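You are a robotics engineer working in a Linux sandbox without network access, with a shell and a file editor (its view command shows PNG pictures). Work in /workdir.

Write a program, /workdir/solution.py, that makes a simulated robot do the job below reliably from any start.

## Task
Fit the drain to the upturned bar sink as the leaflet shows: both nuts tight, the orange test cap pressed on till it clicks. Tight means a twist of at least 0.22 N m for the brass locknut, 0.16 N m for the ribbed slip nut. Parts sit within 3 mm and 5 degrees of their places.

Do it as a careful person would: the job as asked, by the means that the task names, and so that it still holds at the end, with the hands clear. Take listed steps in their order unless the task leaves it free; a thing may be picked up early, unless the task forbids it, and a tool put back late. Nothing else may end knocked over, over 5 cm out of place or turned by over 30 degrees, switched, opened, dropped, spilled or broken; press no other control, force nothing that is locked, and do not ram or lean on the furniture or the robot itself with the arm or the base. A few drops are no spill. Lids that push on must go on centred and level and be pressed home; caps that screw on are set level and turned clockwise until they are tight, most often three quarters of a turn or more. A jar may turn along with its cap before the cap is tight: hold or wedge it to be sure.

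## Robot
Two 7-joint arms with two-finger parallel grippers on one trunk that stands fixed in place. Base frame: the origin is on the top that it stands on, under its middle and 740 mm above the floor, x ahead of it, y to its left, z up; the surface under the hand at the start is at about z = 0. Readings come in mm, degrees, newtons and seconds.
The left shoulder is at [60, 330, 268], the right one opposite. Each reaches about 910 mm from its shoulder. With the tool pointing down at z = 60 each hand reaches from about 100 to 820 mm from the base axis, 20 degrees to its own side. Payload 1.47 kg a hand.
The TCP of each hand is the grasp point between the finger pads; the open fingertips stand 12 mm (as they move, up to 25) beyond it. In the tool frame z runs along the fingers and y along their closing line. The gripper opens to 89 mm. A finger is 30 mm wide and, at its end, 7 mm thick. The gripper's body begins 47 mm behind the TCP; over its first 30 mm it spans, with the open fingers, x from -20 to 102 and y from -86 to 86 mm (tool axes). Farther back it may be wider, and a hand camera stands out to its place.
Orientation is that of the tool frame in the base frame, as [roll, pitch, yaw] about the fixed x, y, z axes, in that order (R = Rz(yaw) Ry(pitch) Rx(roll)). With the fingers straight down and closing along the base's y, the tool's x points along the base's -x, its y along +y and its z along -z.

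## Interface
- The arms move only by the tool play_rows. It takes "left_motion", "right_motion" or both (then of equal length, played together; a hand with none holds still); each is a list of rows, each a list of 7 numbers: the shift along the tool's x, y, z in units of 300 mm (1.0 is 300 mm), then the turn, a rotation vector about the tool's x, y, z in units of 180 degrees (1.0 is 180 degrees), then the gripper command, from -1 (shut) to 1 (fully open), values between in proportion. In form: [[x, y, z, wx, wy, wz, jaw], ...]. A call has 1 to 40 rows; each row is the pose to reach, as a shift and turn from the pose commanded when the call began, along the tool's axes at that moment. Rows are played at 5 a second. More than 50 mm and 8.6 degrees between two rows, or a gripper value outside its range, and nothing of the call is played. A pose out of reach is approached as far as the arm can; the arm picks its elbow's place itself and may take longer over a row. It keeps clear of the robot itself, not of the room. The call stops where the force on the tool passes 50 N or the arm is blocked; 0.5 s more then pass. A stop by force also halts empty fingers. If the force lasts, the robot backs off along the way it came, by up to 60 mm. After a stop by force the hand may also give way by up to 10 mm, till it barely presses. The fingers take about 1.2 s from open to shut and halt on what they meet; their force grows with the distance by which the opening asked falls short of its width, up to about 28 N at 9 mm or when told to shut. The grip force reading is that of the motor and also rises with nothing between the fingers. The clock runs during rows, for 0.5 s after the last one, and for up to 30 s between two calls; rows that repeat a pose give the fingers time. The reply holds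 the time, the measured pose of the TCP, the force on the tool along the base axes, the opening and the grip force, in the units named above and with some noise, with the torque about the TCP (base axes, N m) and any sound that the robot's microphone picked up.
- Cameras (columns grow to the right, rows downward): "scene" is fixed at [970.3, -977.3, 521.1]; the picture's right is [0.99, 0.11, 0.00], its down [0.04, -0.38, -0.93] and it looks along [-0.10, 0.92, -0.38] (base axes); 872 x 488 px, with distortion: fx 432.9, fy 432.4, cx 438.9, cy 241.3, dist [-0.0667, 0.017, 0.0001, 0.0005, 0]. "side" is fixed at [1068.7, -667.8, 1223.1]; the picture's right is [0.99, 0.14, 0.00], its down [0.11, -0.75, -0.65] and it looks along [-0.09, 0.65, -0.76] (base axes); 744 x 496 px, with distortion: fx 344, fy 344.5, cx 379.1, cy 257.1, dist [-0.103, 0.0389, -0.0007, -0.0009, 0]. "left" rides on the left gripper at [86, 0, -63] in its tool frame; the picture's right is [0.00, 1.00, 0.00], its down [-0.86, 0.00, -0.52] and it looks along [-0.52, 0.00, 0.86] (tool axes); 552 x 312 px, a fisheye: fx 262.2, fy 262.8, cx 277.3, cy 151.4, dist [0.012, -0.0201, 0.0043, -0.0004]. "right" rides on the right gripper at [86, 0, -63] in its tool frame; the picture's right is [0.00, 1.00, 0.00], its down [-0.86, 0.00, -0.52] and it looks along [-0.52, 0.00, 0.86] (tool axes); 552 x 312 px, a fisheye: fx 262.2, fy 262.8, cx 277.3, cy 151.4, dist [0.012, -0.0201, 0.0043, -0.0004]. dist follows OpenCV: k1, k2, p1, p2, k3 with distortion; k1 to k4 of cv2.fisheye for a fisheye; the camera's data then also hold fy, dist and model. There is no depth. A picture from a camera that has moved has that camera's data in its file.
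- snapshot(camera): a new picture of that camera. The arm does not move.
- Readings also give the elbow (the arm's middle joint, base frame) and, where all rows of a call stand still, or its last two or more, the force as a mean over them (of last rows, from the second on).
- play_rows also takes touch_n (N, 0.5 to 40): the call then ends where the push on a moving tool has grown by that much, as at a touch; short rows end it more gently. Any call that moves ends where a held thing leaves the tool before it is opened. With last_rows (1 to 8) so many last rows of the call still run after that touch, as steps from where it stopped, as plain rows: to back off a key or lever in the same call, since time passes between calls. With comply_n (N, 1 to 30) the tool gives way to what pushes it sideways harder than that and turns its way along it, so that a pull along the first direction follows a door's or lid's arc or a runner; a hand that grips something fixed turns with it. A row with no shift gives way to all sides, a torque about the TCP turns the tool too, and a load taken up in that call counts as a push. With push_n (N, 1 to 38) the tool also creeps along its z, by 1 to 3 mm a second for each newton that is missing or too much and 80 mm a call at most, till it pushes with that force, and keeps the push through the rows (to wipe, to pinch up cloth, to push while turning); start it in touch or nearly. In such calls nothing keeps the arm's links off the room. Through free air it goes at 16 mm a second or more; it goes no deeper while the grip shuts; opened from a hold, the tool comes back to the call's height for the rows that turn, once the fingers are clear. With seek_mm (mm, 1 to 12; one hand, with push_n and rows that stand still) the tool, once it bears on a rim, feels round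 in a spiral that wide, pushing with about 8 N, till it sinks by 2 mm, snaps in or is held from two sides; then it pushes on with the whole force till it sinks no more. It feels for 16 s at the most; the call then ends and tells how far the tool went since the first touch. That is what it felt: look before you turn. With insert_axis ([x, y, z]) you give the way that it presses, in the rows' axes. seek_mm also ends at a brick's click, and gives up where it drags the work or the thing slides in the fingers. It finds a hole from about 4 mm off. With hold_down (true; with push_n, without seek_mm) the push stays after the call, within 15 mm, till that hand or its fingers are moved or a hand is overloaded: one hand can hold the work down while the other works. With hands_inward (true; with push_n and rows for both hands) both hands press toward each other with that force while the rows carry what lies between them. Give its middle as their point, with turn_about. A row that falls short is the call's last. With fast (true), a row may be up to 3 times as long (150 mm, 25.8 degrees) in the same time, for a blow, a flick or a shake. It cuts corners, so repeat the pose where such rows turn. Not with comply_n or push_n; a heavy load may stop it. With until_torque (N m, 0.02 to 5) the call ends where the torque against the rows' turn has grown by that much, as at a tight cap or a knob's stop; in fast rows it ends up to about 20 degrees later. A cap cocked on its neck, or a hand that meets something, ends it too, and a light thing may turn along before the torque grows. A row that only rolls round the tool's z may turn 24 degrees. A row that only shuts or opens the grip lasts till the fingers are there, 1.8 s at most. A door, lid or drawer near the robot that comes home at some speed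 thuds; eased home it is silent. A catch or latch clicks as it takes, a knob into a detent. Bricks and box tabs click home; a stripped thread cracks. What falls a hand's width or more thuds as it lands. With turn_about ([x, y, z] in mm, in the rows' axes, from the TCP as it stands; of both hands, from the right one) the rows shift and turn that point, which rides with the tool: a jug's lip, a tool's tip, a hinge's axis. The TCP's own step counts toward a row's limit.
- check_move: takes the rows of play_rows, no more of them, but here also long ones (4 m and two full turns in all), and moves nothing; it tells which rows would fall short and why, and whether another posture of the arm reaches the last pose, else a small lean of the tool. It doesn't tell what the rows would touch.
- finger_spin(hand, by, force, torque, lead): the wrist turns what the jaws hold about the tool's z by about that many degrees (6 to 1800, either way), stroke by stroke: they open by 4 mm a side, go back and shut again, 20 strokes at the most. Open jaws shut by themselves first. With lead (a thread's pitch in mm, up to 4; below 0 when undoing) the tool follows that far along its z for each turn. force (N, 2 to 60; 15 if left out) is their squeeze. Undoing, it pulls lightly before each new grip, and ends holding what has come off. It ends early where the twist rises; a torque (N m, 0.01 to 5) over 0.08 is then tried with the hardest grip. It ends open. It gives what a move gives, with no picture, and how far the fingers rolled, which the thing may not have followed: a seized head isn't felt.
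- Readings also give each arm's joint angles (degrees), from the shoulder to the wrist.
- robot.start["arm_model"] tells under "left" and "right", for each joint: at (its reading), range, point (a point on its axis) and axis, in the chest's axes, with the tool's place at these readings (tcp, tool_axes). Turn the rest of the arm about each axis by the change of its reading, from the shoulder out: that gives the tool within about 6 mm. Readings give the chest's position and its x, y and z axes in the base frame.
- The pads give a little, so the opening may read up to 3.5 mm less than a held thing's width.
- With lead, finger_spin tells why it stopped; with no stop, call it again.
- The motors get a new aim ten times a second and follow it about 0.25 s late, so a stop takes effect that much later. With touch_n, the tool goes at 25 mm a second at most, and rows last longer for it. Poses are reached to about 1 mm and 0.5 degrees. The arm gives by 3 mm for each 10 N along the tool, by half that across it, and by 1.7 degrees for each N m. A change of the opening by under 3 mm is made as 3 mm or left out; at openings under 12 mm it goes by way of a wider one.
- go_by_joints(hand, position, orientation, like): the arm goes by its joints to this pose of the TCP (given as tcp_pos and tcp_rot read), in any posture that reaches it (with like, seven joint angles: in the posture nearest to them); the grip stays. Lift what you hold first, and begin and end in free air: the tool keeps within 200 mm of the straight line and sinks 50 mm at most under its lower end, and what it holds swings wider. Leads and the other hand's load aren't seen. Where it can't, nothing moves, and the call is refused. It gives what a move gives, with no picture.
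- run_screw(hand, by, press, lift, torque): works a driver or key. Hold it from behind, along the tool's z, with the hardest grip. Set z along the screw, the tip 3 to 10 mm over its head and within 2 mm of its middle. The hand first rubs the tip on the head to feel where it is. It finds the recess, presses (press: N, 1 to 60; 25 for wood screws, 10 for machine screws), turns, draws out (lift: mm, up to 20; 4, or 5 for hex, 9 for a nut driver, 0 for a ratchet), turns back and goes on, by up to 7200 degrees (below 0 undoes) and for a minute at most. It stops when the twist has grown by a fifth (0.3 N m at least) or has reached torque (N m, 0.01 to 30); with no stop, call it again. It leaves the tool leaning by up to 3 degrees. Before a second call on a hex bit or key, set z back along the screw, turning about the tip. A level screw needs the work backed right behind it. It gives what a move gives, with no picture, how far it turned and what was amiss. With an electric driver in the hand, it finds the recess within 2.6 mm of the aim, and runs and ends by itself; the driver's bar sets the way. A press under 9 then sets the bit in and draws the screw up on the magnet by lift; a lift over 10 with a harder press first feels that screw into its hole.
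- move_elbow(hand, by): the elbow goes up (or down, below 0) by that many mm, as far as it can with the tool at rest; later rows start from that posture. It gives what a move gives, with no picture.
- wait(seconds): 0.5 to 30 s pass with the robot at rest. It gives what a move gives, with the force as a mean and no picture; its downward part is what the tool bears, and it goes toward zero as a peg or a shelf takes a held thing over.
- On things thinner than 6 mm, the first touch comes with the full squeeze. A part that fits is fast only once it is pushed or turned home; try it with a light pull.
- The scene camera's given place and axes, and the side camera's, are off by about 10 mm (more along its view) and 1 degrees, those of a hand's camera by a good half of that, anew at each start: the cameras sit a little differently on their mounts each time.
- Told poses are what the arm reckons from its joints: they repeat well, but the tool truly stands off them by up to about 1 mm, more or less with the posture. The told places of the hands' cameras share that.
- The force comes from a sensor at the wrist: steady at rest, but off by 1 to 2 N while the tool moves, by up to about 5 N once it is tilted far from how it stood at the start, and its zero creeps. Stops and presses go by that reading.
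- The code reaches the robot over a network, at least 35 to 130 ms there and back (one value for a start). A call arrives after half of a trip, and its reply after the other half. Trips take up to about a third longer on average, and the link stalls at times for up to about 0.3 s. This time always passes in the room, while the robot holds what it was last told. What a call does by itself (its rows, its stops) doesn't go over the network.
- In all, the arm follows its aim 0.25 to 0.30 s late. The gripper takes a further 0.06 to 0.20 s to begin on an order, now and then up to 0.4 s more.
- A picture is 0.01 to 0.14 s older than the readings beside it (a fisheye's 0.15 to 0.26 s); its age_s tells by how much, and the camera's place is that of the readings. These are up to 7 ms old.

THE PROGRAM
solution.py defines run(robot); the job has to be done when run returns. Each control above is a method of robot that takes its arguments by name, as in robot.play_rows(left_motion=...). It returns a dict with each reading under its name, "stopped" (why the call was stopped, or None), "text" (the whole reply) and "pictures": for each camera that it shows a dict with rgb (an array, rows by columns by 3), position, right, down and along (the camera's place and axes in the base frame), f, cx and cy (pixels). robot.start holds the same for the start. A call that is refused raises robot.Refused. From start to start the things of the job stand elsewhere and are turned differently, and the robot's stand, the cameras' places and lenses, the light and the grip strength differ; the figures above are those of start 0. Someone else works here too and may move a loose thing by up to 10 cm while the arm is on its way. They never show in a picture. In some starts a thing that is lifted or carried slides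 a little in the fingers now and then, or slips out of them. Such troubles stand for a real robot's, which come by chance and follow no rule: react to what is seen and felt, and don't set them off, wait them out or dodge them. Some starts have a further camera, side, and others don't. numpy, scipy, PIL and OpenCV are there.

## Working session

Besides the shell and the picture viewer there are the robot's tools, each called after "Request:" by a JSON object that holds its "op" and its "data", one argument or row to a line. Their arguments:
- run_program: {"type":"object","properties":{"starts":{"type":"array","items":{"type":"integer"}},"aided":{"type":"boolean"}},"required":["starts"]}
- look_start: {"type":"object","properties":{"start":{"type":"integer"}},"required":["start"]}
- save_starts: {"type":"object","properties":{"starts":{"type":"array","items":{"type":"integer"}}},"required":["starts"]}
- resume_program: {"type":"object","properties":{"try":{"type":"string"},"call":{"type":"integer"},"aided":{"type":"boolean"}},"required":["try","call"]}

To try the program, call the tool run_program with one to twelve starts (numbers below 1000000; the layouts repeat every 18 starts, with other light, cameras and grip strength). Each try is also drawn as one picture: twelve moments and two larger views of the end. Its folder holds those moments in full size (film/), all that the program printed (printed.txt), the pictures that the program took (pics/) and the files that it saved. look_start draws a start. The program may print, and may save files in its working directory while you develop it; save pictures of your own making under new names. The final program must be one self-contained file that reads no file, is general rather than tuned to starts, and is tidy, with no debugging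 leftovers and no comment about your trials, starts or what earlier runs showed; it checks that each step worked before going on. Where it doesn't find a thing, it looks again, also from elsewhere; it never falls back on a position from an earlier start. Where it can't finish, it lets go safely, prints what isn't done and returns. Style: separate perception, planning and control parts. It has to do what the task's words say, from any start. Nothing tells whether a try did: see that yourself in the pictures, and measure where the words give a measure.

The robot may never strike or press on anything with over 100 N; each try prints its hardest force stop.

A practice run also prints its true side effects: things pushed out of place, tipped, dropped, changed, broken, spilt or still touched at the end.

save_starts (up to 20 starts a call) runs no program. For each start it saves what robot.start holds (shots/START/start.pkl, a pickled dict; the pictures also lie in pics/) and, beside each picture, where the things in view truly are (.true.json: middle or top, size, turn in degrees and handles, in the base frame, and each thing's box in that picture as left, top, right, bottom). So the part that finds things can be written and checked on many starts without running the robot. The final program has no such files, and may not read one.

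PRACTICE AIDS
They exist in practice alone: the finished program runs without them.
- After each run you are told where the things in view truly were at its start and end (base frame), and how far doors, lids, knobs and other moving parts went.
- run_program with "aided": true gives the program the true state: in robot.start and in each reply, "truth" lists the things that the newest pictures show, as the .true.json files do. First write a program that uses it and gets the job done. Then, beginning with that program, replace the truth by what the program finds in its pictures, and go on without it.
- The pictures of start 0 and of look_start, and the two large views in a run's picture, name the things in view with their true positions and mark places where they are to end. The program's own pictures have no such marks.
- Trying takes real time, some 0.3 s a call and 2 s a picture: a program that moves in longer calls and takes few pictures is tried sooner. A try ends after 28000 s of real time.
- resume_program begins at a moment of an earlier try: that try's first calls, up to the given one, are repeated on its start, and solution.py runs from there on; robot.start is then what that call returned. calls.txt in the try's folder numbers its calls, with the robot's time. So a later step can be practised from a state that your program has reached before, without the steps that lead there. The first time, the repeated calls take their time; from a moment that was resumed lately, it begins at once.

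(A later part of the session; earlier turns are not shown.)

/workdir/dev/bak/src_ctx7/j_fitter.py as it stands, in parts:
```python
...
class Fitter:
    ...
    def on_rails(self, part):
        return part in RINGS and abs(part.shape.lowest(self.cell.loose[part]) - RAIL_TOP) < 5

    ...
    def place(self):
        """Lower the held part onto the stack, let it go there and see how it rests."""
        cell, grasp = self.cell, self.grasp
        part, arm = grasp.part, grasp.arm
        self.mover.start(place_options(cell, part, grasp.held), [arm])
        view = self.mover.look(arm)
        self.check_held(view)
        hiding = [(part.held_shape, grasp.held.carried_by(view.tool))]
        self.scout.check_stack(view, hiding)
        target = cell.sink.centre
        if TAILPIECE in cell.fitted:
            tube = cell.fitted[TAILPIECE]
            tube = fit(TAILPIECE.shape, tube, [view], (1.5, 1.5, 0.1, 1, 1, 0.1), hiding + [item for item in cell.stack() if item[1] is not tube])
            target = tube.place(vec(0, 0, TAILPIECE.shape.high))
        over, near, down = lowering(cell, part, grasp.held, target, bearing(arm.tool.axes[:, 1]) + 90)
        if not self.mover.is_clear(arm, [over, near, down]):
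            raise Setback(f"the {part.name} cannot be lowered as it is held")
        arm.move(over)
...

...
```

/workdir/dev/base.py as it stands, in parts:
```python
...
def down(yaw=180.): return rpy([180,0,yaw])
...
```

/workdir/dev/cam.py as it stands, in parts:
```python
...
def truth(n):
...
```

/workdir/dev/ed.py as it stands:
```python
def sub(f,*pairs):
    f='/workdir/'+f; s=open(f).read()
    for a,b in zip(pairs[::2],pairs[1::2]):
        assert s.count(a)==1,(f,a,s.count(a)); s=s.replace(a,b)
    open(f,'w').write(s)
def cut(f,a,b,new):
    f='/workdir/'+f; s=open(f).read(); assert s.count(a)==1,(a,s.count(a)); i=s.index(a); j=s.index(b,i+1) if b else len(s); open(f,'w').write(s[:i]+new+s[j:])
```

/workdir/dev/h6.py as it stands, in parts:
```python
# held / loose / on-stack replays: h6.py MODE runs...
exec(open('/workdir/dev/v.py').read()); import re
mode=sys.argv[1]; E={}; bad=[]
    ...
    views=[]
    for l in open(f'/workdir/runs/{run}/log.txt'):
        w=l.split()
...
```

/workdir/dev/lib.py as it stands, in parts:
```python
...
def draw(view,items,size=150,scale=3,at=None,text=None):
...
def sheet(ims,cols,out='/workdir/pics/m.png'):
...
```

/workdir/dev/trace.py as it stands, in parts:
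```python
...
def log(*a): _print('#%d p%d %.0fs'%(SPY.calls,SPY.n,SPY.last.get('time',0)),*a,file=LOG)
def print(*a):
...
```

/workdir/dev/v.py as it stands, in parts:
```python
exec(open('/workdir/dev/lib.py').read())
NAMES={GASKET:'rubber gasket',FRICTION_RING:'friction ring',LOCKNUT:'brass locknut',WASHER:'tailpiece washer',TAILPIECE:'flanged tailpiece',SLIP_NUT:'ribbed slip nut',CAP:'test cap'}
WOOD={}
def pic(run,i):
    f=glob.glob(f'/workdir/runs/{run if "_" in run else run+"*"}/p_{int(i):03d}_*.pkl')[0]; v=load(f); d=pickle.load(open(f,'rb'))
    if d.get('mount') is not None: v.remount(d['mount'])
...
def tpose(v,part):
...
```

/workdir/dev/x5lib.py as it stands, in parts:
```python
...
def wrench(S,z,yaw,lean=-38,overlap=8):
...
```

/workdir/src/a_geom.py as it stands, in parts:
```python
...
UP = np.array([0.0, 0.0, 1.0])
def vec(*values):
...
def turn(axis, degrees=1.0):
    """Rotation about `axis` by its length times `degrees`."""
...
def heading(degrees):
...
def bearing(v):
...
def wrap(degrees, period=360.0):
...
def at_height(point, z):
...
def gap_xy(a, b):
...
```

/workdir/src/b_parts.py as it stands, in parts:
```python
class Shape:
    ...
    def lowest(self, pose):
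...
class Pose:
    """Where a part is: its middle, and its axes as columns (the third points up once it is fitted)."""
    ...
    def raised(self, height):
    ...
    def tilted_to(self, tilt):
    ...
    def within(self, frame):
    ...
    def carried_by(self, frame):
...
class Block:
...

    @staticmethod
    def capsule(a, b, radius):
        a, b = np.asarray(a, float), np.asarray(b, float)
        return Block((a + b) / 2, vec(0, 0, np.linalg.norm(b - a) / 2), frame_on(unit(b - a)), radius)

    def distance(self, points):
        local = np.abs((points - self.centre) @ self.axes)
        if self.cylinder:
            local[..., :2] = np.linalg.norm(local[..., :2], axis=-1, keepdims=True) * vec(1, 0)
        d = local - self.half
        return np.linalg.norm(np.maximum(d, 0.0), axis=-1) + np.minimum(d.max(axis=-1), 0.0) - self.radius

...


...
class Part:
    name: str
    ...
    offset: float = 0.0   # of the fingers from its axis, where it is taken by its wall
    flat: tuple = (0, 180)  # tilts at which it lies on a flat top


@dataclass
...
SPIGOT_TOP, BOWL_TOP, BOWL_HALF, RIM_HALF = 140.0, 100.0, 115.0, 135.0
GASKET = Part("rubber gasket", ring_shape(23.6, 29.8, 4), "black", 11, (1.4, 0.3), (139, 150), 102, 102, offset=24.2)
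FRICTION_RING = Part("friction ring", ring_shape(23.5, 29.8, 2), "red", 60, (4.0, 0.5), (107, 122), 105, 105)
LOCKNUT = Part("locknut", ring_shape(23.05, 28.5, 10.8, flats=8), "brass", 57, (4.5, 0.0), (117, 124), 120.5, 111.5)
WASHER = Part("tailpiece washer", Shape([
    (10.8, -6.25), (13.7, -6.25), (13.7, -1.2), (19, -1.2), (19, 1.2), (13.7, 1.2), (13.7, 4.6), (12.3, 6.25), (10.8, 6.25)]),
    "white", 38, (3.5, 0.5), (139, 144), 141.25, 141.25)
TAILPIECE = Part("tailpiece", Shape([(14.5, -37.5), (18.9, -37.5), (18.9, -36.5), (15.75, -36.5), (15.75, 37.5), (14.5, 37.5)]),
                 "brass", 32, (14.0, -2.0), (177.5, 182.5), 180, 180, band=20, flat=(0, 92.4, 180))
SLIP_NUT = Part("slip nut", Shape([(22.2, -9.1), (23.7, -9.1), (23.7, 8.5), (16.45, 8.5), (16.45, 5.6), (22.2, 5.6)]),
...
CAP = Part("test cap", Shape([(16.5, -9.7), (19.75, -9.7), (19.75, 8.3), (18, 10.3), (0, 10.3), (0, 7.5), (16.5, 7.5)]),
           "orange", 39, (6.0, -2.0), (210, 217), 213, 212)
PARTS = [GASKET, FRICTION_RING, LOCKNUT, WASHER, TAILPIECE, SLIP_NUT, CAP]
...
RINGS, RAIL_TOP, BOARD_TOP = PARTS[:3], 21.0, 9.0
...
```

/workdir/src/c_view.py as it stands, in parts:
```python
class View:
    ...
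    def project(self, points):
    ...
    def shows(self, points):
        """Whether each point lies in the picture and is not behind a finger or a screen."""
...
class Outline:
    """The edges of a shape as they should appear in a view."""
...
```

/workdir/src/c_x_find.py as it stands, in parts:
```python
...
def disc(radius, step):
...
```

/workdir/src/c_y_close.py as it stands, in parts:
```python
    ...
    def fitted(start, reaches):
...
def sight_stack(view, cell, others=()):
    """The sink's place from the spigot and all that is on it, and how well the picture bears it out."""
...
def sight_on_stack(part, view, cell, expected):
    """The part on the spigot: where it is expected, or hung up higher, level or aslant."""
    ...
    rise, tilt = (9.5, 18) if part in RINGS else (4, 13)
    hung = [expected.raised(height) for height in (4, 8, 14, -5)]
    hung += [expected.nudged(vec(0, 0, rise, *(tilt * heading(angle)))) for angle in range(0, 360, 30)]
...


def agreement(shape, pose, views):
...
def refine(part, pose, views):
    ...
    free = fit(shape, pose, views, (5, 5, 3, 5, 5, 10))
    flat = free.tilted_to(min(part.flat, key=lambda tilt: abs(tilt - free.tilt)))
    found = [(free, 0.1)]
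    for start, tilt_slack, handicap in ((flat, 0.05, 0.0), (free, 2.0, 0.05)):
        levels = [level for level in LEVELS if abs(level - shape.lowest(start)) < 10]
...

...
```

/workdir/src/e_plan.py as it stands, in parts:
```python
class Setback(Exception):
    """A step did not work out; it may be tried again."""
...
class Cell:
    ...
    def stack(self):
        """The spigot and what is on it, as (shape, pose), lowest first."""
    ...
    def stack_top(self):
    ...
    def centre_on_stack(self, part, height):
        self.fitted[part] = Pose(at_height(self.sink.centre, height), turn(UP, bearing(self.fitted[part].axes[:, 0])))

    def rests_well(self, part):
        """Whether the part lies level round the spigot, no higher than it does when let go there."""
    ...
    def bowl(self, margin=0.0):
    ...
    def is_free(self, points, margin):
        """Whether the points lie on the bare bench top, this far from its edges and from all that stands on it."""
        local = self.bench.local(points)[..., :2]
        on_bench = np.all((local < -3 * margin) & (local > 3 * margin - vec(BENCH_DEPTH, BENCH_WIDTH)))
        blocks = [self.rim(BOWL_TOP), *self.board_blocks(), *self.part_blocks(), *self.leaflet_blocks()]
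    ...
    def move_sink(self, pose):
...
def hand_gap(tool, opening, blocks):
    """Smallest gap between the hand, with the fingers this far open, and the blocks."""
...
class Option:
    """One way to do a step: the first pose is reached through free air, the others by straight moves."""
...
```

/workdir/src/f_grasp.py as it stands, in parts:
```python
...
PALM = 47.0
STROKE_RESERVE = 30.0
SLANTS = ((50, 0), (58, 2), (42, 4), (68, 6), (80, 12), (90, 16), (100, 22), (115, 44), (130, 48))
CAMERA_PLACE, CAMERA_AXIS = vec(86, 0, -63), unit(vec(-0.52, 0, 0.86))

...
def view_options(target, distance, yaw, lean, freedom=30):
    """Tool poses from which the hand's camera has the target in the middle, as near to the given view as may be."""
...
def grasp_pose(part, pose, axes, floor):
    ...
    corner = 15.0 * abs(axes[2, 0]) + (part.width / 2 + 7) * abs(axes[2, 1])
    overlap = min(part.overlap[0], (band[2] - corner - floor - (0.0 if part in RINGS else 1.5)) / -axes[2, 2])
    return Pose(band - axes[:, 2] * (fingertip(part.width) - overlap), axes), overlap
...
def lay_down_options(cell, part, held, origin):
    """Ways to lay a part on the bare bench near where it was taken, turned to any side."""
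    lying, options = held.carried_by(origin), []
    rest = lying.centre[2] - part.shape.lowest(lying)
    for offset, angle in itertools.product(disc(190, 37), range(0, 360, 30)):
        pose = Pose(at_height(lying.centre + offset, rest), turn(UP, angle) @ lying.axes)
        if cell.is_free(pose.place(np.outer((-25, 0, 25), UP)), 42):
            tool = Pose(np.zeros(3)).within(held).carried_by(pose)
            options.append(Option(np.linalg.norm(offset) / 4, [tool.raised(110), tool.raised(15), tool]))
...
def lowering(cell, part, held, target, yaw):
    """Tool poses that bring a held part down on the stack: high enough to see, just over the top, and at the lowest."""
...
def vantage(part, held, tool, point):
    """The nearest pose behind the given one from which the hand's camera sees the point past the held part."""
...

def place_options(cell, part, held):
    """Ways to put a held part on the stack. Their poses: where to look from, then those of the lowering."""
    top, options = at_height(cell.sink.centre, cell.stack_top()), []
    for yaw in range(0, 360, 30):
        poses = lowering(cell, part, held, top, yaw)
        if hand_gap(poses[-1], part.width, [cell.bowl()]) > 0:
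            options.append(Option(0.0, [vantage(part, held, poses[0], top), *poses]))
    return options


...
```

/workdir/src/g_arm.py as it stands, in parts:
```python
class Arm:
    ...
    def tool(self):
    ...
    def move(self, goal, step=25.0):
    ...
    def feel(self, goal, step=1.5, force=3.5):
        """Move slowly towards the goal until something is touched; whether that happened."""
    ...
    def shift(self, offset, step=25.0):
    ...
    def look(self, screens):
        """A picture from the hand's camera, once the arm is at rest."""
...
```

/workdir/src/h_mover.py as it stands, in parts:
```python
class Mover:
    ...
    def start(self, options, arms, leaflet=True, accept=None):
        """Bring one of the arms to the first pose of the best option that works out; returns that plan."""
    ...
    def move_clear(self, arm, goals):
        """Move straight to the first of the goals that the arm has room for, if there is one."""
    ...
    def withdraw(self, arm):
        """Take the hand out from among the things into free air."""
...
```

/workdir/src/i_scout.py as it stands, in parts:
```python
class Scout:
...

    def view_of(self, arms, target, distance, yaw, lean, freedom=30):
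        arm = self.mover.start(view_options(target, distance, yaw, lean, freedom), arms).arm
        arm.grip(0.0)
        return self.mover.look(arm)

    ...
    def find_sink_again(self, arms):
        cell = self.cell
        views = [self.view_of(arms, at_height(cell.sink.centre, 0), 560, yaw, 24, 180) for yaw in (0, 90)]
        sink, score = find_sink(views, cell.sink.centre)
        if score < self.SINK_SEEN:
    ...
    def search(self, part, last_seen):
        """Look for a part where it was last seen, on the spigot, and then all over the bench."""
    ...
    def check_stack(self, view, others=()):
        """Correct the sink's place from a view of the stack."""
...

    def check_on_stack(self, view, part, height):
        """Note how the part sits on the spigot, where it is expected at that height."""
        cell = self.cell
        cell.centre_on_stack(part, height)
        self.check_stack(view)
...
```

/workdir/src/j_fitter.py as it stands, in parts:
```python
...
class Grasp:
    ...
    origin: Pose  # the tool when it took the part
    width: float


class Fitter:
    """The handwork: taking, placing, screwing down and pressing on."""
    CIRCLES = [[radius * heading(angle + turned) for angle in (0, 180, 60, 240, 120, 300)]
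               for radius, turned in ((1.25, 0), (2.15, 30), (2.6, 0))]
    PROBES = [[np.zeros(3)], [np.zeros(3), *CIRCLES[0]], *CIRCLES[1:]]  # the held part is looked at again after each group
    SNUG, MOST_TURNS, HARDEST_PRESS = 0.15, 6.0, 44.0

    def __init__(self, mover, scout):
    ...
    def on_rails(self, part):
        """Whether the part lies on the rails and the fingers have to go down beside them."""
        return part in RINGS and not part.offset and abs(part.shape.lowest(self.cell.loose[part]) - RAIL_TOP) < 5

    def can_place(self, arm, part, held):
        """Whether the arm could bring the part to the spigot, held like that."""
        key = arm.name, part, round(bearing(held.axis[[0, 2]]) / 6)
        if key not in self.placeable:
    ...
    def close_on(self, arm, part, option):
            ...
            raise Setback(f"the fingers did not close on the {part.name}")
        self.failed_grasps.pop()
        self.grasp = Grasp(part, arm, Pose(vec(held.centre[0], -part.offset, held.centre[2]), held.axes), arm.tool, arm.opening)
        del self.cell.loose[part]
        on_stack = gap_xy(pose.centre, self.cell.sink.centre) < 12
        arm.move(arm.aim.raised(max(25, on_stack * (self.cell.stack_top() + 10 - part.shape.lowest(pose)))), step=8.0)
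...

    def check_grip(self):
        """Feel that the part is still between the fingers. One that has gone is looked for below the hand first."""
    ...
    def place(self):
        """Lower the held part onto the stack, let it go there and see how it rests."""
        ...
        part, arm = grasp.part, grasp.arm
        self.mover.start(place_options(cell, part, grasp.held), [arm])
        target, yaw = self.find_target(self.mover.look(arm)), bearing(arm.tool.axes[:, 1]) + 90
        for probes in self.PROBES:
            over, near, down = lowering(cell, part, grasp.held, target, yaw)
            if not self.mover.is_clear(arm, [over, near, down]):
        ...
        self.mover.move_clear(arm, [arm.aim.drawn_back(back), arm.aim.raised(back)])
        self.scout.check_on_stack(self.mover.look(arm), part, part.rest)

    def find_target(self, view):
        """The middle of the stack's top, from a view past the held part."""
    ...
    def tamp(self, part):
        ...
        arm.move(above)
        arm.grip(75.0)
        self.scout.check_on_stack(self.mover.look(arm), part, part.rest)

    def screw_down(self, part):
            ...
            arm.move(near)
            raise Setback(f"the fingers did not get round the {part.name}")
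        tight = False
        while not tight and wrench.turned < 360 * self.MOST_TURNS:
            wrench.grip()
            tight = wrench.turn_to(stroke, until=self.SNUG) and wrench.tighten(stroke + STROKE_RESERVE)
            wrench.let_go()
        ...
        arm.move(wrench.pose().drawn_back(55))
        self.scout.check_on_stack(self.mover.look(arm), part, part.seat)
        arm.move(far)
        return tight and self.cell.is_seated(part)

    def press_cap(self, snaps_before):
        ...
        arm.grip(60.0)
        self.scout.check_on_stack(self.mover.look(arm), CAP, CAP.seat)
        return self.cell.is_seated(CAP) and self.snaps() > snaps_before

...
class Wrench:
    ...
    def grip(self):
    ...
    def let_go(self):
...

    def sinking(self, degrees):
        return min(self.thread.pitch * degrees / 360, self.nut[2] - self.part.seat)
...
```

View /workdir/pics/m.png

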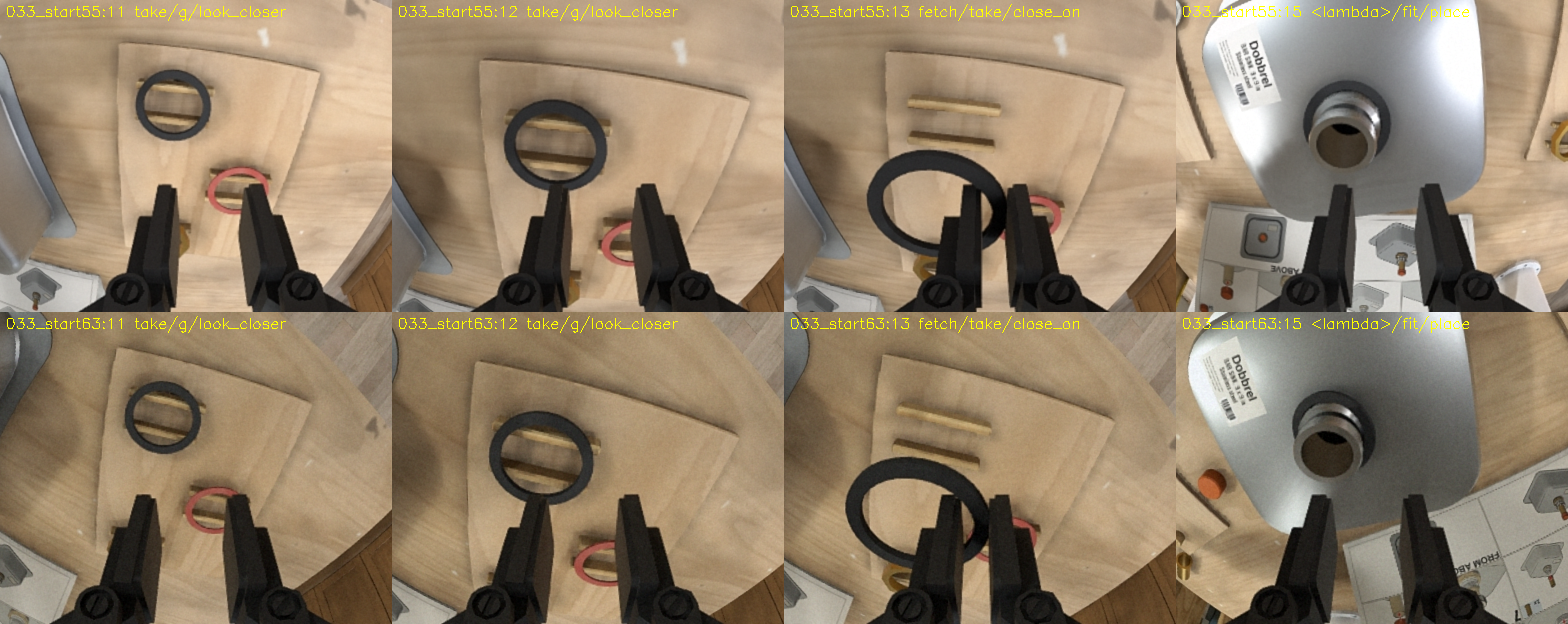

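```bash
cd /workdir && cat > /tmp/a.py <<'EOF'
exec(open('/workdir/dev/v.py').read())
ims=[]
for run,i in (('033_start55',31),('033_start55',32),('033_start55',34),('033_start63',31),('033_start63',32),('033_start63',34),('033_start64',30),('033_start64',33)):
    v=pic(run,i); p=tpose(v,WASHER); ims.append(draw(v,[],110,3.5,at=p.centre,text=f'{run} {i} {v.tag[-12:]}') if 0 else None)
    c=v.project(p.centre).round().astype(int); h=55
    im=cv2.copyMakeBorder(v.image.astype(np.uint8),400,400,400,400,0)[c[1]+400-h:c[1]+400+h,c[0]+400-h:c[0]+400+h]
    ims[-1]=cv2.putText(cv2.resize(im,None,fx=3.5,fy=3.5,interpolation=cv2.INTER_CUBIC)[::-1,::-1].copy(),f'{run} {i} {v.tag[-12:]}',(3,12),0,0.45,(255,255,0),1)
print(v.truth['tailpiece washer'])
sheet(ims,4)
EOF
python /tmp/a.py; ls pics | head -50
```

```text
{'name': 'tailpiece washer', 'centre': [477.0, 28.0, 141.0], 'size': [38.0, 38.0, 12.0], 'yaw': -33.0, 'tilt': 0, 'foot_top_z': [135.0, 148.0]}
m.png
m1.png
m11.png
m2.png
scenes0.png
scenes1.png
```

View /workdir/pics/m.png

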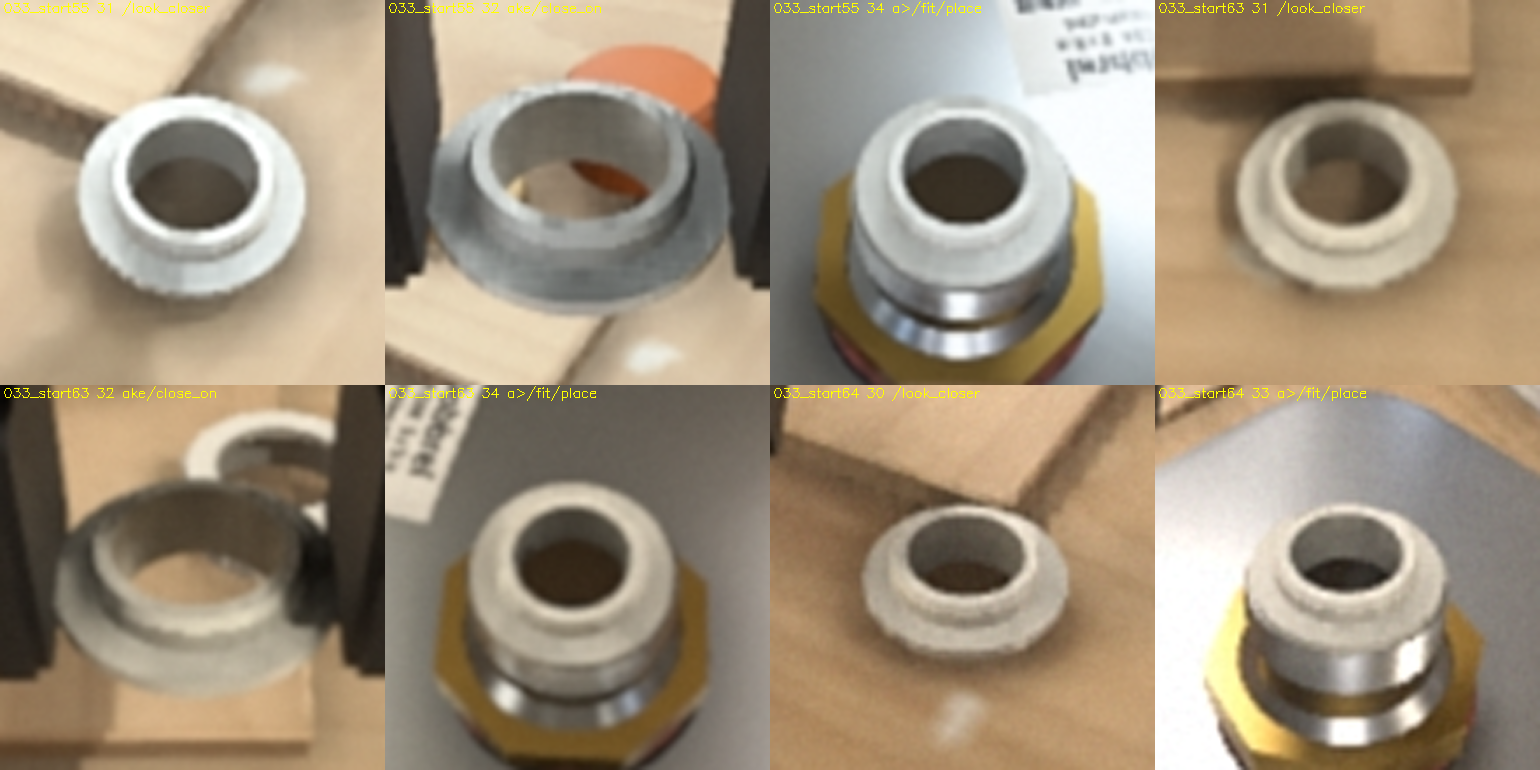

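```bash
cd /workdir && cp -r src dev/bak/src_ctx8a && cat > /tmp/e.py <<'EOF'
exec(open('/workdir/dev/ed.py').read())
sub('src/b_parts.py',
'''    flat: tuple = (0, 180)  # tilts at which it lies on a flat top
''','''    flat: tuple = (0, 180)  # tilts at which it lies on a flat top
    play: float = 0.75    # how far off the middle it still goes on
''',
'(139, 150), 102, 102, offset=24.2)','(139, 152), 102, 102, offset=24.2, play=2.0)',
'"red", 60, (4.0, 0.5), (107, 122)','"red", 60, (7.0, 0.5), (107, 122)',
'"brass", 57, (4.5, 0.0)','"brass", 57, (6.5, 0.0)',
'(139, 144), 141.25, 141.25)','(139, 144), 141.25, 141.25, play=1.2)',
'flat=(0, 92.4, 180))','flat=(0, 92.4, 180), play=1.4)')
sub('src/f_grasp.py',
'''    overlap = min(part.overlap[0], (band[2] - corner - floor - (0.0 if part in RINGS else 1.5)) / -axes[2, 2])''',
'''    overlap = min(part.overlap[0], (band[2] - corner - floor - (0.0 if part.offset else 1.5)) / -axes[2, 2])''',
'''def place_options(cell, part, held):
    """Ways to put a held part on the stack. Their poses: where to look from, then those of the lowering."""
    top, options = at_height(cell.sink.centre, cell.stack_top()), []
    for yaw in range(0, 360, 30):
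        poses = lowering(cell, part, held, top, yaw)
        if hand_gap(poses[-1], part.width, [cell.bowl()]) > 0:
            options.append(Option(0.0, [vantage(part, held, poses[0], top), *poses]))
    return options
''','''def place_options(cell, part, held, failed_yaws=()):
    """Ways to put a held part on the stack. Their poses: where to look from, then those of the lowering."""
    top, options = at_height(cell.sink.centre, cell.stack_top()), []
    if part is WASHER and held.tilt < 180 - WASHER_LEAN:
        return []
    for yaw in range(0, 360, 30):
        poses = lowering(cell, part, held, top, yaw)
        repeats = sum(abs(wrap(yaw - failed)) < 50 for failed in failed_yaws)
        if hand_gap(poses[-1], part.width, [cell.bowl()]) > 0:
            options.append(Option(20.0 * repeats, [vantage(part, held, poses[0], top), *poses]))
    return options


def probe_groups(part):
    """Where a part is tried round the aim, nearest first. Its place is less sure along the pads (x) than across them."""
    grid = 1.7 * part.play * np.array([(i + j / 2, 0.866 * j, 0) for i, j in itertools.product(range(-7, 8), repeat=2)])
    far = np.linalg.norm(grid / vec(1.65, 1, 1), axis=1)
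    grid, far = grid[np.argsort(far)], np.sort(far)
    return [grid[(far >= low) & (far < high)] for low, high in ((0, 0.1), (0, 1.5), (1.5, 2.5), (2.5, 3.4))]
''',
'''STROKE_RESERVE = 30.0
''','''STROKE_RESERVE = 30.0
WASHER_LEAN = 17.0  # with more, the fingers meet the spigot before the washer's collar is in it
''',
'''    lying, options = held.carried_by(origin), []
    rest = lying.centre[2] - part.shape.lowest(lying)
    for offset, angle in itertools.product(disc(190, 37), range(0, 360, 30)):
        pose = Pose(at_height(lying.centre + offset, rest), turn(UP, angle) @ lying.axes)
        if cell.is_free(pose.place(np.outer((-25, 0, 25), UP)), 42):
''','''    lying, options = part.flattened(held.carried_by(origin)), []
    rest = lying.centre[2] - part.shape.lowest(lying)
    for offset, angle in itertools.product(disc(380, 45), range(0, 360, 45)):
        pose = Pose(at_height(lying.centre + offset, rest), turn(UP, angle) @ lying.axes)
        if cell.is_free(pose.place(np.outer((-25, 0, 25), UP)), 42):
''')
sub('src/b_parts.py','''goes on

''','''goes on

    def flattened(self, pose):
        """The nearest pose in which it can lie on a flat top."""
        return pose.tilted_to(min(self.flat, key=lambda tilt: abs(tilt - pose.tilt)))

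''')
sub('src/c_y_close.py','''    flat = free.tilted_to(min(part.flat, key=lambda tilt: abs(tilt - free.tilt)))
''','','((flat, 0.05, 0.0),','((part.flattened(free), 0.05, 0.0),')
sub('src/e_plan.py','(local < -3 * margin) & (local > 3 * margin -','(local < -2 * margin) & (local > 2 * margin -')
sub('src/j_fitter.py',
'''    CIRCLES = [[radius * heading(angle + turned) for angle in (0, 180, 60, 240, 120, 300)]
               for radius, turned in ((1.25, 0), (2.15, 30), (2.6, 0))]
    PROBES = [[np.zeros(3)], [np.zeros(3), *CIRCLES[0]], *CIRCLES[1:]]  # the held part is looked at again after each group
    SNUG, MOST_TURNS, HARDEST_PRESS = 0.15, 6.0, 44.0
''','''    SNUG, MOST_TURNS, HARDEST_PRESS = 0.15, 5.0, 44.0
''',
'''    width: float

''','''    width: float
    failed_yaws: list = field(default_factory=list)

''',
'''        return part in RINGS and not part.offset and abs(''','''        return part in RINGS and abs(''',
'''        """Whether the part lies on the rails and the fingers have to go down beside them."""
''','',
'''        self.failed_grasps.pop()
''','''        self.failed_grasps.pop()
        if part.offset and self.on_rails(part):
            held = self.take_deeper(arm, part, held)
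''',
'''    def check_grip(self):''','''    @staticmethod
    def take_deeper(arm, part, held):
        """Draw a ring that is held by its wall aside till the inner finger clears the rail, and take it lower down."""
        height = arm.tool.centre[2]
        arm.shift(12.0 * arm.tool.axes[:, 1] + 0.5 * UP, step=4.0)
        arm.grip(part.width + 6)
        arm.feel(arm.aim.raised(-6.0))
        arm.grip(0.0)
        return held.carried_by(arm.tool).raised(height - arm.tool.centre[2]).within(arm.tool)

    def check_grip(self):''',
'''        self.mover.start(place_options(cell, part, grasp.held), [arm])
''','''        self.mover.start(place_options(cell, part, grasp.held, grasp.failed_yaws), [arm])
''',
'''        for probes in self.PROBES:
''','''        grasp.failed_yaws.append(yaw)
        for probes in probe_groups(part):
''',
'''        self.scout.check_on_stack(self.mover.look(arm), part, part.rest)

    def find_target''','''        self.scout.inspect(arm, part, part.rest)

    def find_target''',
'''        arm.grip(75.0)
        self.scout.check_on_stack(self.mover.look(arm), part, part.rest)
''','''        arm.grip(75.0)
        self.scout.inspect(arm, part, part.rest)
''',
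'''            raise Setback(f"the fingers did not get round the {part.name}")
        tight = False
''','''            raise Setback(f"the fingers did not get round the {part.name}")
        if nut[2] < part.rest - 4:
            wrench.set_on_thread()
        tight = False
''',
'''        self.scout.check_on_stack(self.mover.look(arm), part, part.seat)
        arm.move(far)
''','''        self.mover.move_clear(arm, [far]) if False else None
        self.scout.inspect(arm, part, part.seat, then=far)
''',
'''        self.scout.check_on_stack(self.mover.look(arm), CAP, CAP.seat)
''','''        self.scout.inspect(arm, CAP, CAP.seat)
''',
'''    def sinking(self, degrees):''','''    def set_on_thread(self):
        """Lift a nut that has dropped past its thread and set it on the start; one that is on the thread stays."""
        self.grip()
        height = self.arm.tool.centre[2]
        self.arm.feel(self.pose().raised(self.part.rest + 3 - self.nut[2]))
        self.arm.feel(self.pose())
        self.nut = self.nut + UP * (self.arm.tool.centre[2] - height)
        self.let_go()
        self.arm.move(self.pose())

    def sinking(self, degrees):''')
sub('src/j_fitter.py','''        self.mover.move_clear(arm, [far]) if False else None
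        self.scout.inspect(arm, part, part.seat, then=far)
''','''        view = self.mover.look(arm)
        arm.move(far)
        self.scout.inspect(view, part, part.seat)
''')
s=open('/workdir/src/j_fitter.py').read().replace('self.scout.inspect(arm, ','self.scout.inspect(self.mover.look(arm), '); open('/workdir/src/j_fitter.py','w').write(s)
cut('src/i_scout.py','    def check_on_stack(',None,'''    def inspect(self, view, part, height):
        """Note how the part sits on the spigot. What does not look right is looked at again from the side."""
        if not self.note_on_stack(view, part, height):
            self.note_on_stack(self.side_view(height), part, height)
        if part not in self.cell.fitted:
            raise Setback(f"the {part.name} is not seen on the spigot")

    def side_view(self, height):
        for arm in self.mover.arms:
            self.mover.withdraw(arm)
        return self.view_of(self.mover.arms, at_height(self.cell.sink.centre, height), 240, 0, -20, 180, opening=75.0)

    def note_on_stack(self, view, part, height):
        """Look for the part on the spigot, where it is expected at that height; whether it is found so."""
        cell, expected = self.cell, self.cell.on_stack(part, height)
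        cell.fitted[part] = expected
        self.check_stack(view)
        sighting = sight_on_stack(part, view, cell, cell.fitted[part])
        cell.fitted[part] = sighting.pose
        if sighting.score < self.SEATED:
            del cell.fitted[part]
        elif cell.rests_well(part) and abs(sighting.pose.centre[2] - height) < 2.8:
            cell.fitted[part] = cell.on_stack(part, height)
            return True
        return False
''')
sub('src/i_scout.py','''lean, freedom=30):
        arm = self.mover.start(view_options(target, distance, yaw, lean, freedom), arms).arm
        arm.grip(0.0)
''','''lean, freedom=30, opening=0.0):
        arm = self.mover.start(view_options(target, distance, yaw, lean, freedom), arms).arm
        arm.grip(opening)
''','''        cell, expected = self.cell, self.cell.on_stack(part, height)
        cell.fitted[part] = expected
''','''        cell = self.cell
        cell.centre_on_stack(part, height)
''','cell.fitted[part] = cell.on_stack(part, height)','cell.centre_on_stack(part, height)')
sub('src/e_plan.py','''        self.fitted[part] = Pose(at_height(self.sink.centre, height), turn(UP, bearing(self.fitted[part].axes[:, 0])))
''','''        yaw = bearing(self.fitted.get(part, self.sink).axes[:, 0])
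        self.fitted[part] = Pose(at_height(self.sink.centre, height), turn(UP, yaw))
''')
sub('src/c_y_close.py','(4, 8, 14, -5)]','(4, 8, 14, -5, -9)]')
EOF
python /tmp/e.py && python - <<'EOF'
exec(open('/workdir/dev/lib.py').read())
for p in PARTS: print(p.name,[len(g) for g in probe_groups(p)], probe_groups(p)[1][:,:2].round(1).tolist())
EOF
cat dev/fake.py | head -70
```

```text
rubber gasket [1, 1, 2, 4] [[0.0, 0.0]]
friction ring [1, 7, 18, 18] [[0.0, 0.0], [-1.3, 0.0], [1.3, 0.0], [-0.6, 1.1], [-0.6, -1.1], [0.6, 1.1], [0.6, -1.1]]
locknut [1, 7, 18, 18] [[0.0, 0.0], [-1.3, 0.0], [1.3, 0.0], [-0.6, 1.1], [-0.6, -1.1], [0.6, 1.1], [0.6, -1.1]]
tailpiece washer [1, 3, 6, 4] [[0.0, 0.0], [-2.0, 0.0], [2.0, 0.0]]
tailpiece [1, 3, 4, 6] [[0.0, 0.0], [-2.4, 0.0], [2.4, 0.0]]
slip nut [1, 7, 18, 18] [[0.0, 0.0], [-1.3, 0.0], [1.3, 0.0], [-0.6, 1.1], [-0.6, -1.1], [0.6, 1.1], [0.6, -1.1]]
test cap [1, 7, 18, 18] [[0.0, 0.0], [-1.3, 0.0], [1.3, 0.0], [-0.6, 1.1], [-0.6, -1.1], [0.6, 1.1], [0.6, -1.1]]
# kinematic stand-in: runs the job's planning with true poses, no pictures
exec(open('/workdir/dev/lib.py').read()); exec(open('/workdir/dev/aid2.py').read())
import traceback
class FakeRobot:
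    class Refused(Exception): pass
    def __init__(s,st):
        s.start=st; s.K={h:Kinematics(st,h) for h in('left','right')}; s.q={h:vec(*st[h+'_joint angles']) for h in s.K}; s.w={h:88.8 for h in s.K}; s.n=0; s.width=0; s.twist=0
    def reply(s,stopped=None):
        s.n+=1; r={'stopped':stopped,'text':'heard: snap'}
        for h,k in s.K.items():
            p=k.pose(s.q[h]); r.update({h+'_tcp_pos':p.centre,h+'_tcp_rot':Rotation.from_matrix(p.axes).as_euler('xyz',degrees=True),h+'_joint angles':s.q[h],h+'_width':s.w[h],h+'_ft_force':[0,0,0],h+'_wrist_torque':[0,0,0]})
        return r
    def wait(s,**k): return s.reply()
    def go_by_joints(s,hand,like,**k): s.q[hand]=vec(*like); return s.reply()
    def play_rows(s,**k):
        h='left' if 'left_motion' in k else 'right'; K=s.K[h]; p0=K.pose(s.q[h]); last=np.zeros(6)
        for row in k[h+'_motion']:
            row=vec(*row); g=p0.nudged(np.concatenate([row[:3]*300,row[3:6]*180]),p0.axes); q=s.q[h][None]
            for _ in range(6): q,e=K.step_to(q,g)
            if e[0]>1: print('   UNREACHED'); return s.reply('reach')
            s.q[h]=q[0]; s.w[h]=max((row[6]+1)*44.4,s.width if row[6]<-0.99 else 0)
        return s.reply()
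LYING={}
def sim(s,verbose=False,lying=None):
    st=start(s); T=truth(s); tc=true_cell(T,s); rob=FakeRobot(st); job=Job(rob); cell=job.cell; t0=time.time(); G=globals()
    if tc.loose[TAILPIECE].tilt>60 and lying is not None: tc.loose[TAILPIECE]=Pose(tc.loose[TAILPIECE].centre,turn(UP,lying)@turn((92,0,0)))
    Mover.look=lambda m,a:type('V',(),{'tool':a.tool,'wood':0})
    def survey(sc):
        for target,yaw in sc.OVERVIEWS[:2]: sc.view_of([sc.mover.right],vec(*target),640,yaw,31,15)
        cell.sink,cell.leaflet=tc.sink,tc.leaflet; sc.calibrate(sc.mover.right); cell.bench=tc.bench; cell.loose=dict(tc.loose)
    Scout.survey=survey; G['calibrate']=lambda v,sk:(np.zeros(6),sk); G['Outline']=lambda *a:type('O',(),{'agreement':lambda s:1})()
    Scout.spot_parts=lambda *a:None; Scout.check_stack=lambda *a:None; Scout.check_on_stack=lambda sc,v,p,h:cell.fitted.__setitem__(p,Pose(at_height(cell.sink.centre,h))); Fitter.check_held=Fitter.check_grip=lambda *a:None
    def lc(sc,a,p,v): v.append(0); rob.width=p.width
    Scout.look_closer=lc; G['rail_bearing']=lambda v,p:T['rubber gasket']['yaw']; G['fit']=lambda sh,p,*a:p
    Wrench.tighten=lambda *a:True
    def tt(w,end,until): O['tt'](w,end,until); return w.turned>200
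    Wrench.turn_to=tt
    def sd(f,p): rob.width=p.width; return O['sd'](f,p)
    Fitter.screw_down=sd; Job.MOST_SETBACKS=0; out=[]
    def stt(m,o,arms,**k):
        t=time.time(); who=traceback.extract_stack()[-2].name
        try: p=O['st'](m,o,arms,**k)
        except Setback: print('  FAIL in',who,len(o),len(list(m.planner.plans(o,arms,k.get('leaflet',True)))),'%.0fs'%(time.time()-t),[a.posture.round() for a in m.arms]); G['LAST']=(m,o,arms,k); raise
        out.append('%s:%s%.0f/%.0f%s'%(who[:2],p.arm.name[0].upper(),p.cost,p.option.cost,'(%.0fs)'%(time.time()-t) if time.time()-t>5 else ''))
        if verbose: print(who,p.arm.name,'%.0f/%.0f'%(p.cost,p.option.cost),p.posture.round().astype(int),'lean %.0f yaw %.0f'%(180-p.option.poses[-1].tilt,bearing(p.option.poses[0].axes[:,0])),p.option.scope,'%.1fs'%(time.time()-t),rob.n)
        return p
    Mover.start=stt; G['print']=lambda *a,**k:None if str(a[0]).startswith('Fitted') else builtins.print(*a,**k)
    job.run(); print(s,len(job.done),'calls',rob.n,'%.0fs'%(time.time()-t0),' '.join(out[6:])); return job
import builtins
O={'tt':Wrench.turn_to,'sd':Fitter.screw_down,'st':Mover.start}
if __name__=='__main__':
    for a in sys.argv[1:]:
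        if a!='-v': sim(int(a.split(':')[0]),'-v' in sys.argv,float(a.split(':')[1]) if ':' in a else None); sys.stdout.flush()
```

```bash
cd /workdir && cat > /tmp/e.py <<'EOF'
exec(open('/workdir/dev/ed.py').read())
sub('src/f_grasp.py','''    if part is WASHER and held.tilt < 180 - WASHER_LEAN:
        return []
''','')
sub('src/j_fitter.py','''        key = arm.name, part''','''        if part is WASHER and held.tilt < 180 - WASHER_LEAN:
            return False
        key = arm.name, part''')
sub('src/b_parts.py','offset=24.2, play=2.0','offset=24.2, play=1.4')
sub('dev/fake.py','Scout.check_on_stack=','Scout.inspect=')
EOF
python /tmp/e.py; cat > dev/h7.py <<'EOF'
# scores of sight_on_stack with the part present / absent
exec(open('/workdir/dev/v.py').read())
import re
from multiprocessing import Pool
def one(run):
    out=[]
    for l in open(f'/workdir/runs/{run}/log.txt'):
        m=re.search(r' p(\d+) .*sight_on_stack (.*?) \[',l)
        if not m: continue
        v=pic(run,m[1]); c=v.cell; part=next(p for p in PARTS if p.name==m[2]); t=tpose(v,part); 
        if t.tilt>3 or gap_xy(t.centre,c.sink.centre)>4: continue
        h=part.seat if abs(t.centre[2]-part.seat)<2 else part.rest
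        c.centre_on_stack(part,h); c.move_sink(sight_stack(v,c).pose)
        def score(p,h):
            c.centre_on_stack(p,h); s=sight_on_stack(p,v,c,c.fitted[p]); others=[(a,b) for a,b in c.stack() if a is not p.shape]
            o=Outline(p.shape,s.pose,v,others); return s.score,(o.agreement() if len(o.points)>8 else 0),s.pose.centre[2],s.pose.tilt
        out.append((part.name,1,run,m[1],*score(part,h)))
        if part is not CAP and h==part.seat: 
            n=PARTS[PARTS.index(part)+1]; c.centre_on_stack(part,h); out.append((n.name,0,run,m[1],*score(n,n.rest)))
    return out
runs=[d.split('/')[-1] for a in sys.argv[1:] for d in sorted(glob.glob('/workdir/runs/'+a+'*'))]
R=sum(Pool(4).map(one,runs),[])
for p in PARTS:
    for k in (1,0):
        r=sorted([x for x in R if x[0]==p.name and x[1]==k],key=lambda x:x[4]*(1 if k else -1))
        print(p.name,'there' if k else 'absent',' '.join('%.2f/%.2f'%(x[4],x[5]) for x in r[:10]))
EOF
nproc; time python dev/h7.py 026 027 033
```

```text
2
rubber gasket there 1.48/0.52 1.56/0.61 1.57/0.57 1.57/0.58 1.58/0.59 1.58/0.62 1.59/0.59 1.60/0.60 1.60/0.60 1.60/0.60
rubber gasket absent 
friction ring there 1.53/0.57 1.54/0.54 1.54/0.60 1.56/0.60 1.57/0.58 1.58/0.58 1.59/0.62 1.62/0.62 1.62/0.67 1.62/0.63
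friction ring absent 0.72/0.72 0.72/0.72 0.71/0.71 0.70/0.70 0.69/0.69 0.68/0.68 0.68/0.68 0.68/0.68 0.67/0.67 0.67/0.67
locknut there 1.39/0.64 1.41/0.66 1.45/0.67 1.49/0.58 1.49/0.69 1.51/0.70 1.52/0.72 1.53/0.74 1.54/0.75 1.54/0.68
locknut absent 0.41/0.41 0.41/0.41 0.38/0.38 0.36/0.36 0.36/0.36 0.36/0.36 0.35/0.35 0.35/0.35 0.34/0.34 0.33/0.33
tailpiece washer there 1.44/0.44 1.46/0.46 1.47/0.47 1.47/0.47 1.47/0.47 1.47/0.47 1.48/0.48 1.49/0.49 1.49/0.49 1.49/0.49
tailpiece washer absent 0.82/0.28 0.82/0.23 0.81/0.26 0.81/0.27 0.80/0.26 0.79/0.27 0.79/0.26 0.79/0.27 0.78/0.24 0.76/0.29
tailpiece there 1.35/0.55 1.42/0.50 1.49/0.53 1.51/0.53 1.54/0.65 1.54/0.56 1.54/0.56 1.54/0.63 1.55/0.57 1.56/0.57
tailpiece absent 1.05/0.19 0.43/0.16 0.30/0.28 0.29/0.27 0.27/0.25 0.27/0.27 0.26/0.26 0.25/0.25 0.25/0.25 0.22/0.22
slip nut there 1.40/0.46 1.41/0.41 1.41/0.41 1.44/0.45 1.46/0.46 1.47/0.47 1.48/0.48 1.48/0.48 1.49/0.49 1.49/0.49
slip nut absent 0.84/0.31 0.83/0.27 0.81/0.24 0.80/0.28 0.77/0.28 0.75/0.23 0.72/0.20 0.72/0.22 0.69/0.21 0.59/0.50
test cap there 1.56/0.56 1.60/0.60 1.60/0.60 1.60/0.61 1.61/0.61 1.61/0.63 1.63/0.63 1.64/0.65 1.65/0.68 1.66/0.66
test cap absent 0.45/0.45 0.44/0.44 0.43/0.43 0.42/0.42 0.39/0.38 0.38/0.38 0.38/0.37 0.37/0.37 0.36/0.36 0.35/0.35
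real	1m23.249s
user	2m41.714s
sys	0m1.523s
```

```bash
cd /workdir && cat > /tmp/a.py <<'EOF'
exec(open('/workdir/dev/v.py').read())
ims=[]
for i in range(14,40):
    v=pic('033_start62',i)
    if 'rubber gasket' not in v.truth: continue
    p=tpose(v,GASKET)
    if not v.shows(p.centre[None])[0] or np.linalg.norm(p.centre-v.frame.centre)>420: continue
    c=v.project(p.centre).round().astype(int); h=60
    im=cv2.copyMakeBorder(v.image.astype(np.uint8),400,400,400,400,0)[c[1]+400-h:c[1]+400+h,c[0]+400-h:c[0]+400+h]
    ims.append(cv2.putText(cv2.resize(im,None,fx=3,fy=3,interpolation=cv2.INTER_CUBIC)[::-1,::-1].copy(),f'{i} {v.tag[-12:]}',(3,12),0,0.45,(255,255,0),1))
print(v.truth.get('rubber gasket'),v.cell.sink.centre)
sheet(ims[:4],4)
EOF
python /tmp/a.py
```

```text
{'name': 'rubber gasket', 'centre': [462.0, 70.0, 124.0], 'size': [60.0, 60.0, 4.0], 'yaw': 55.0, 'tilt': 48, 'foot_top_z': [91.0, 157.0]} [496.98  78.64 140.  ]
```

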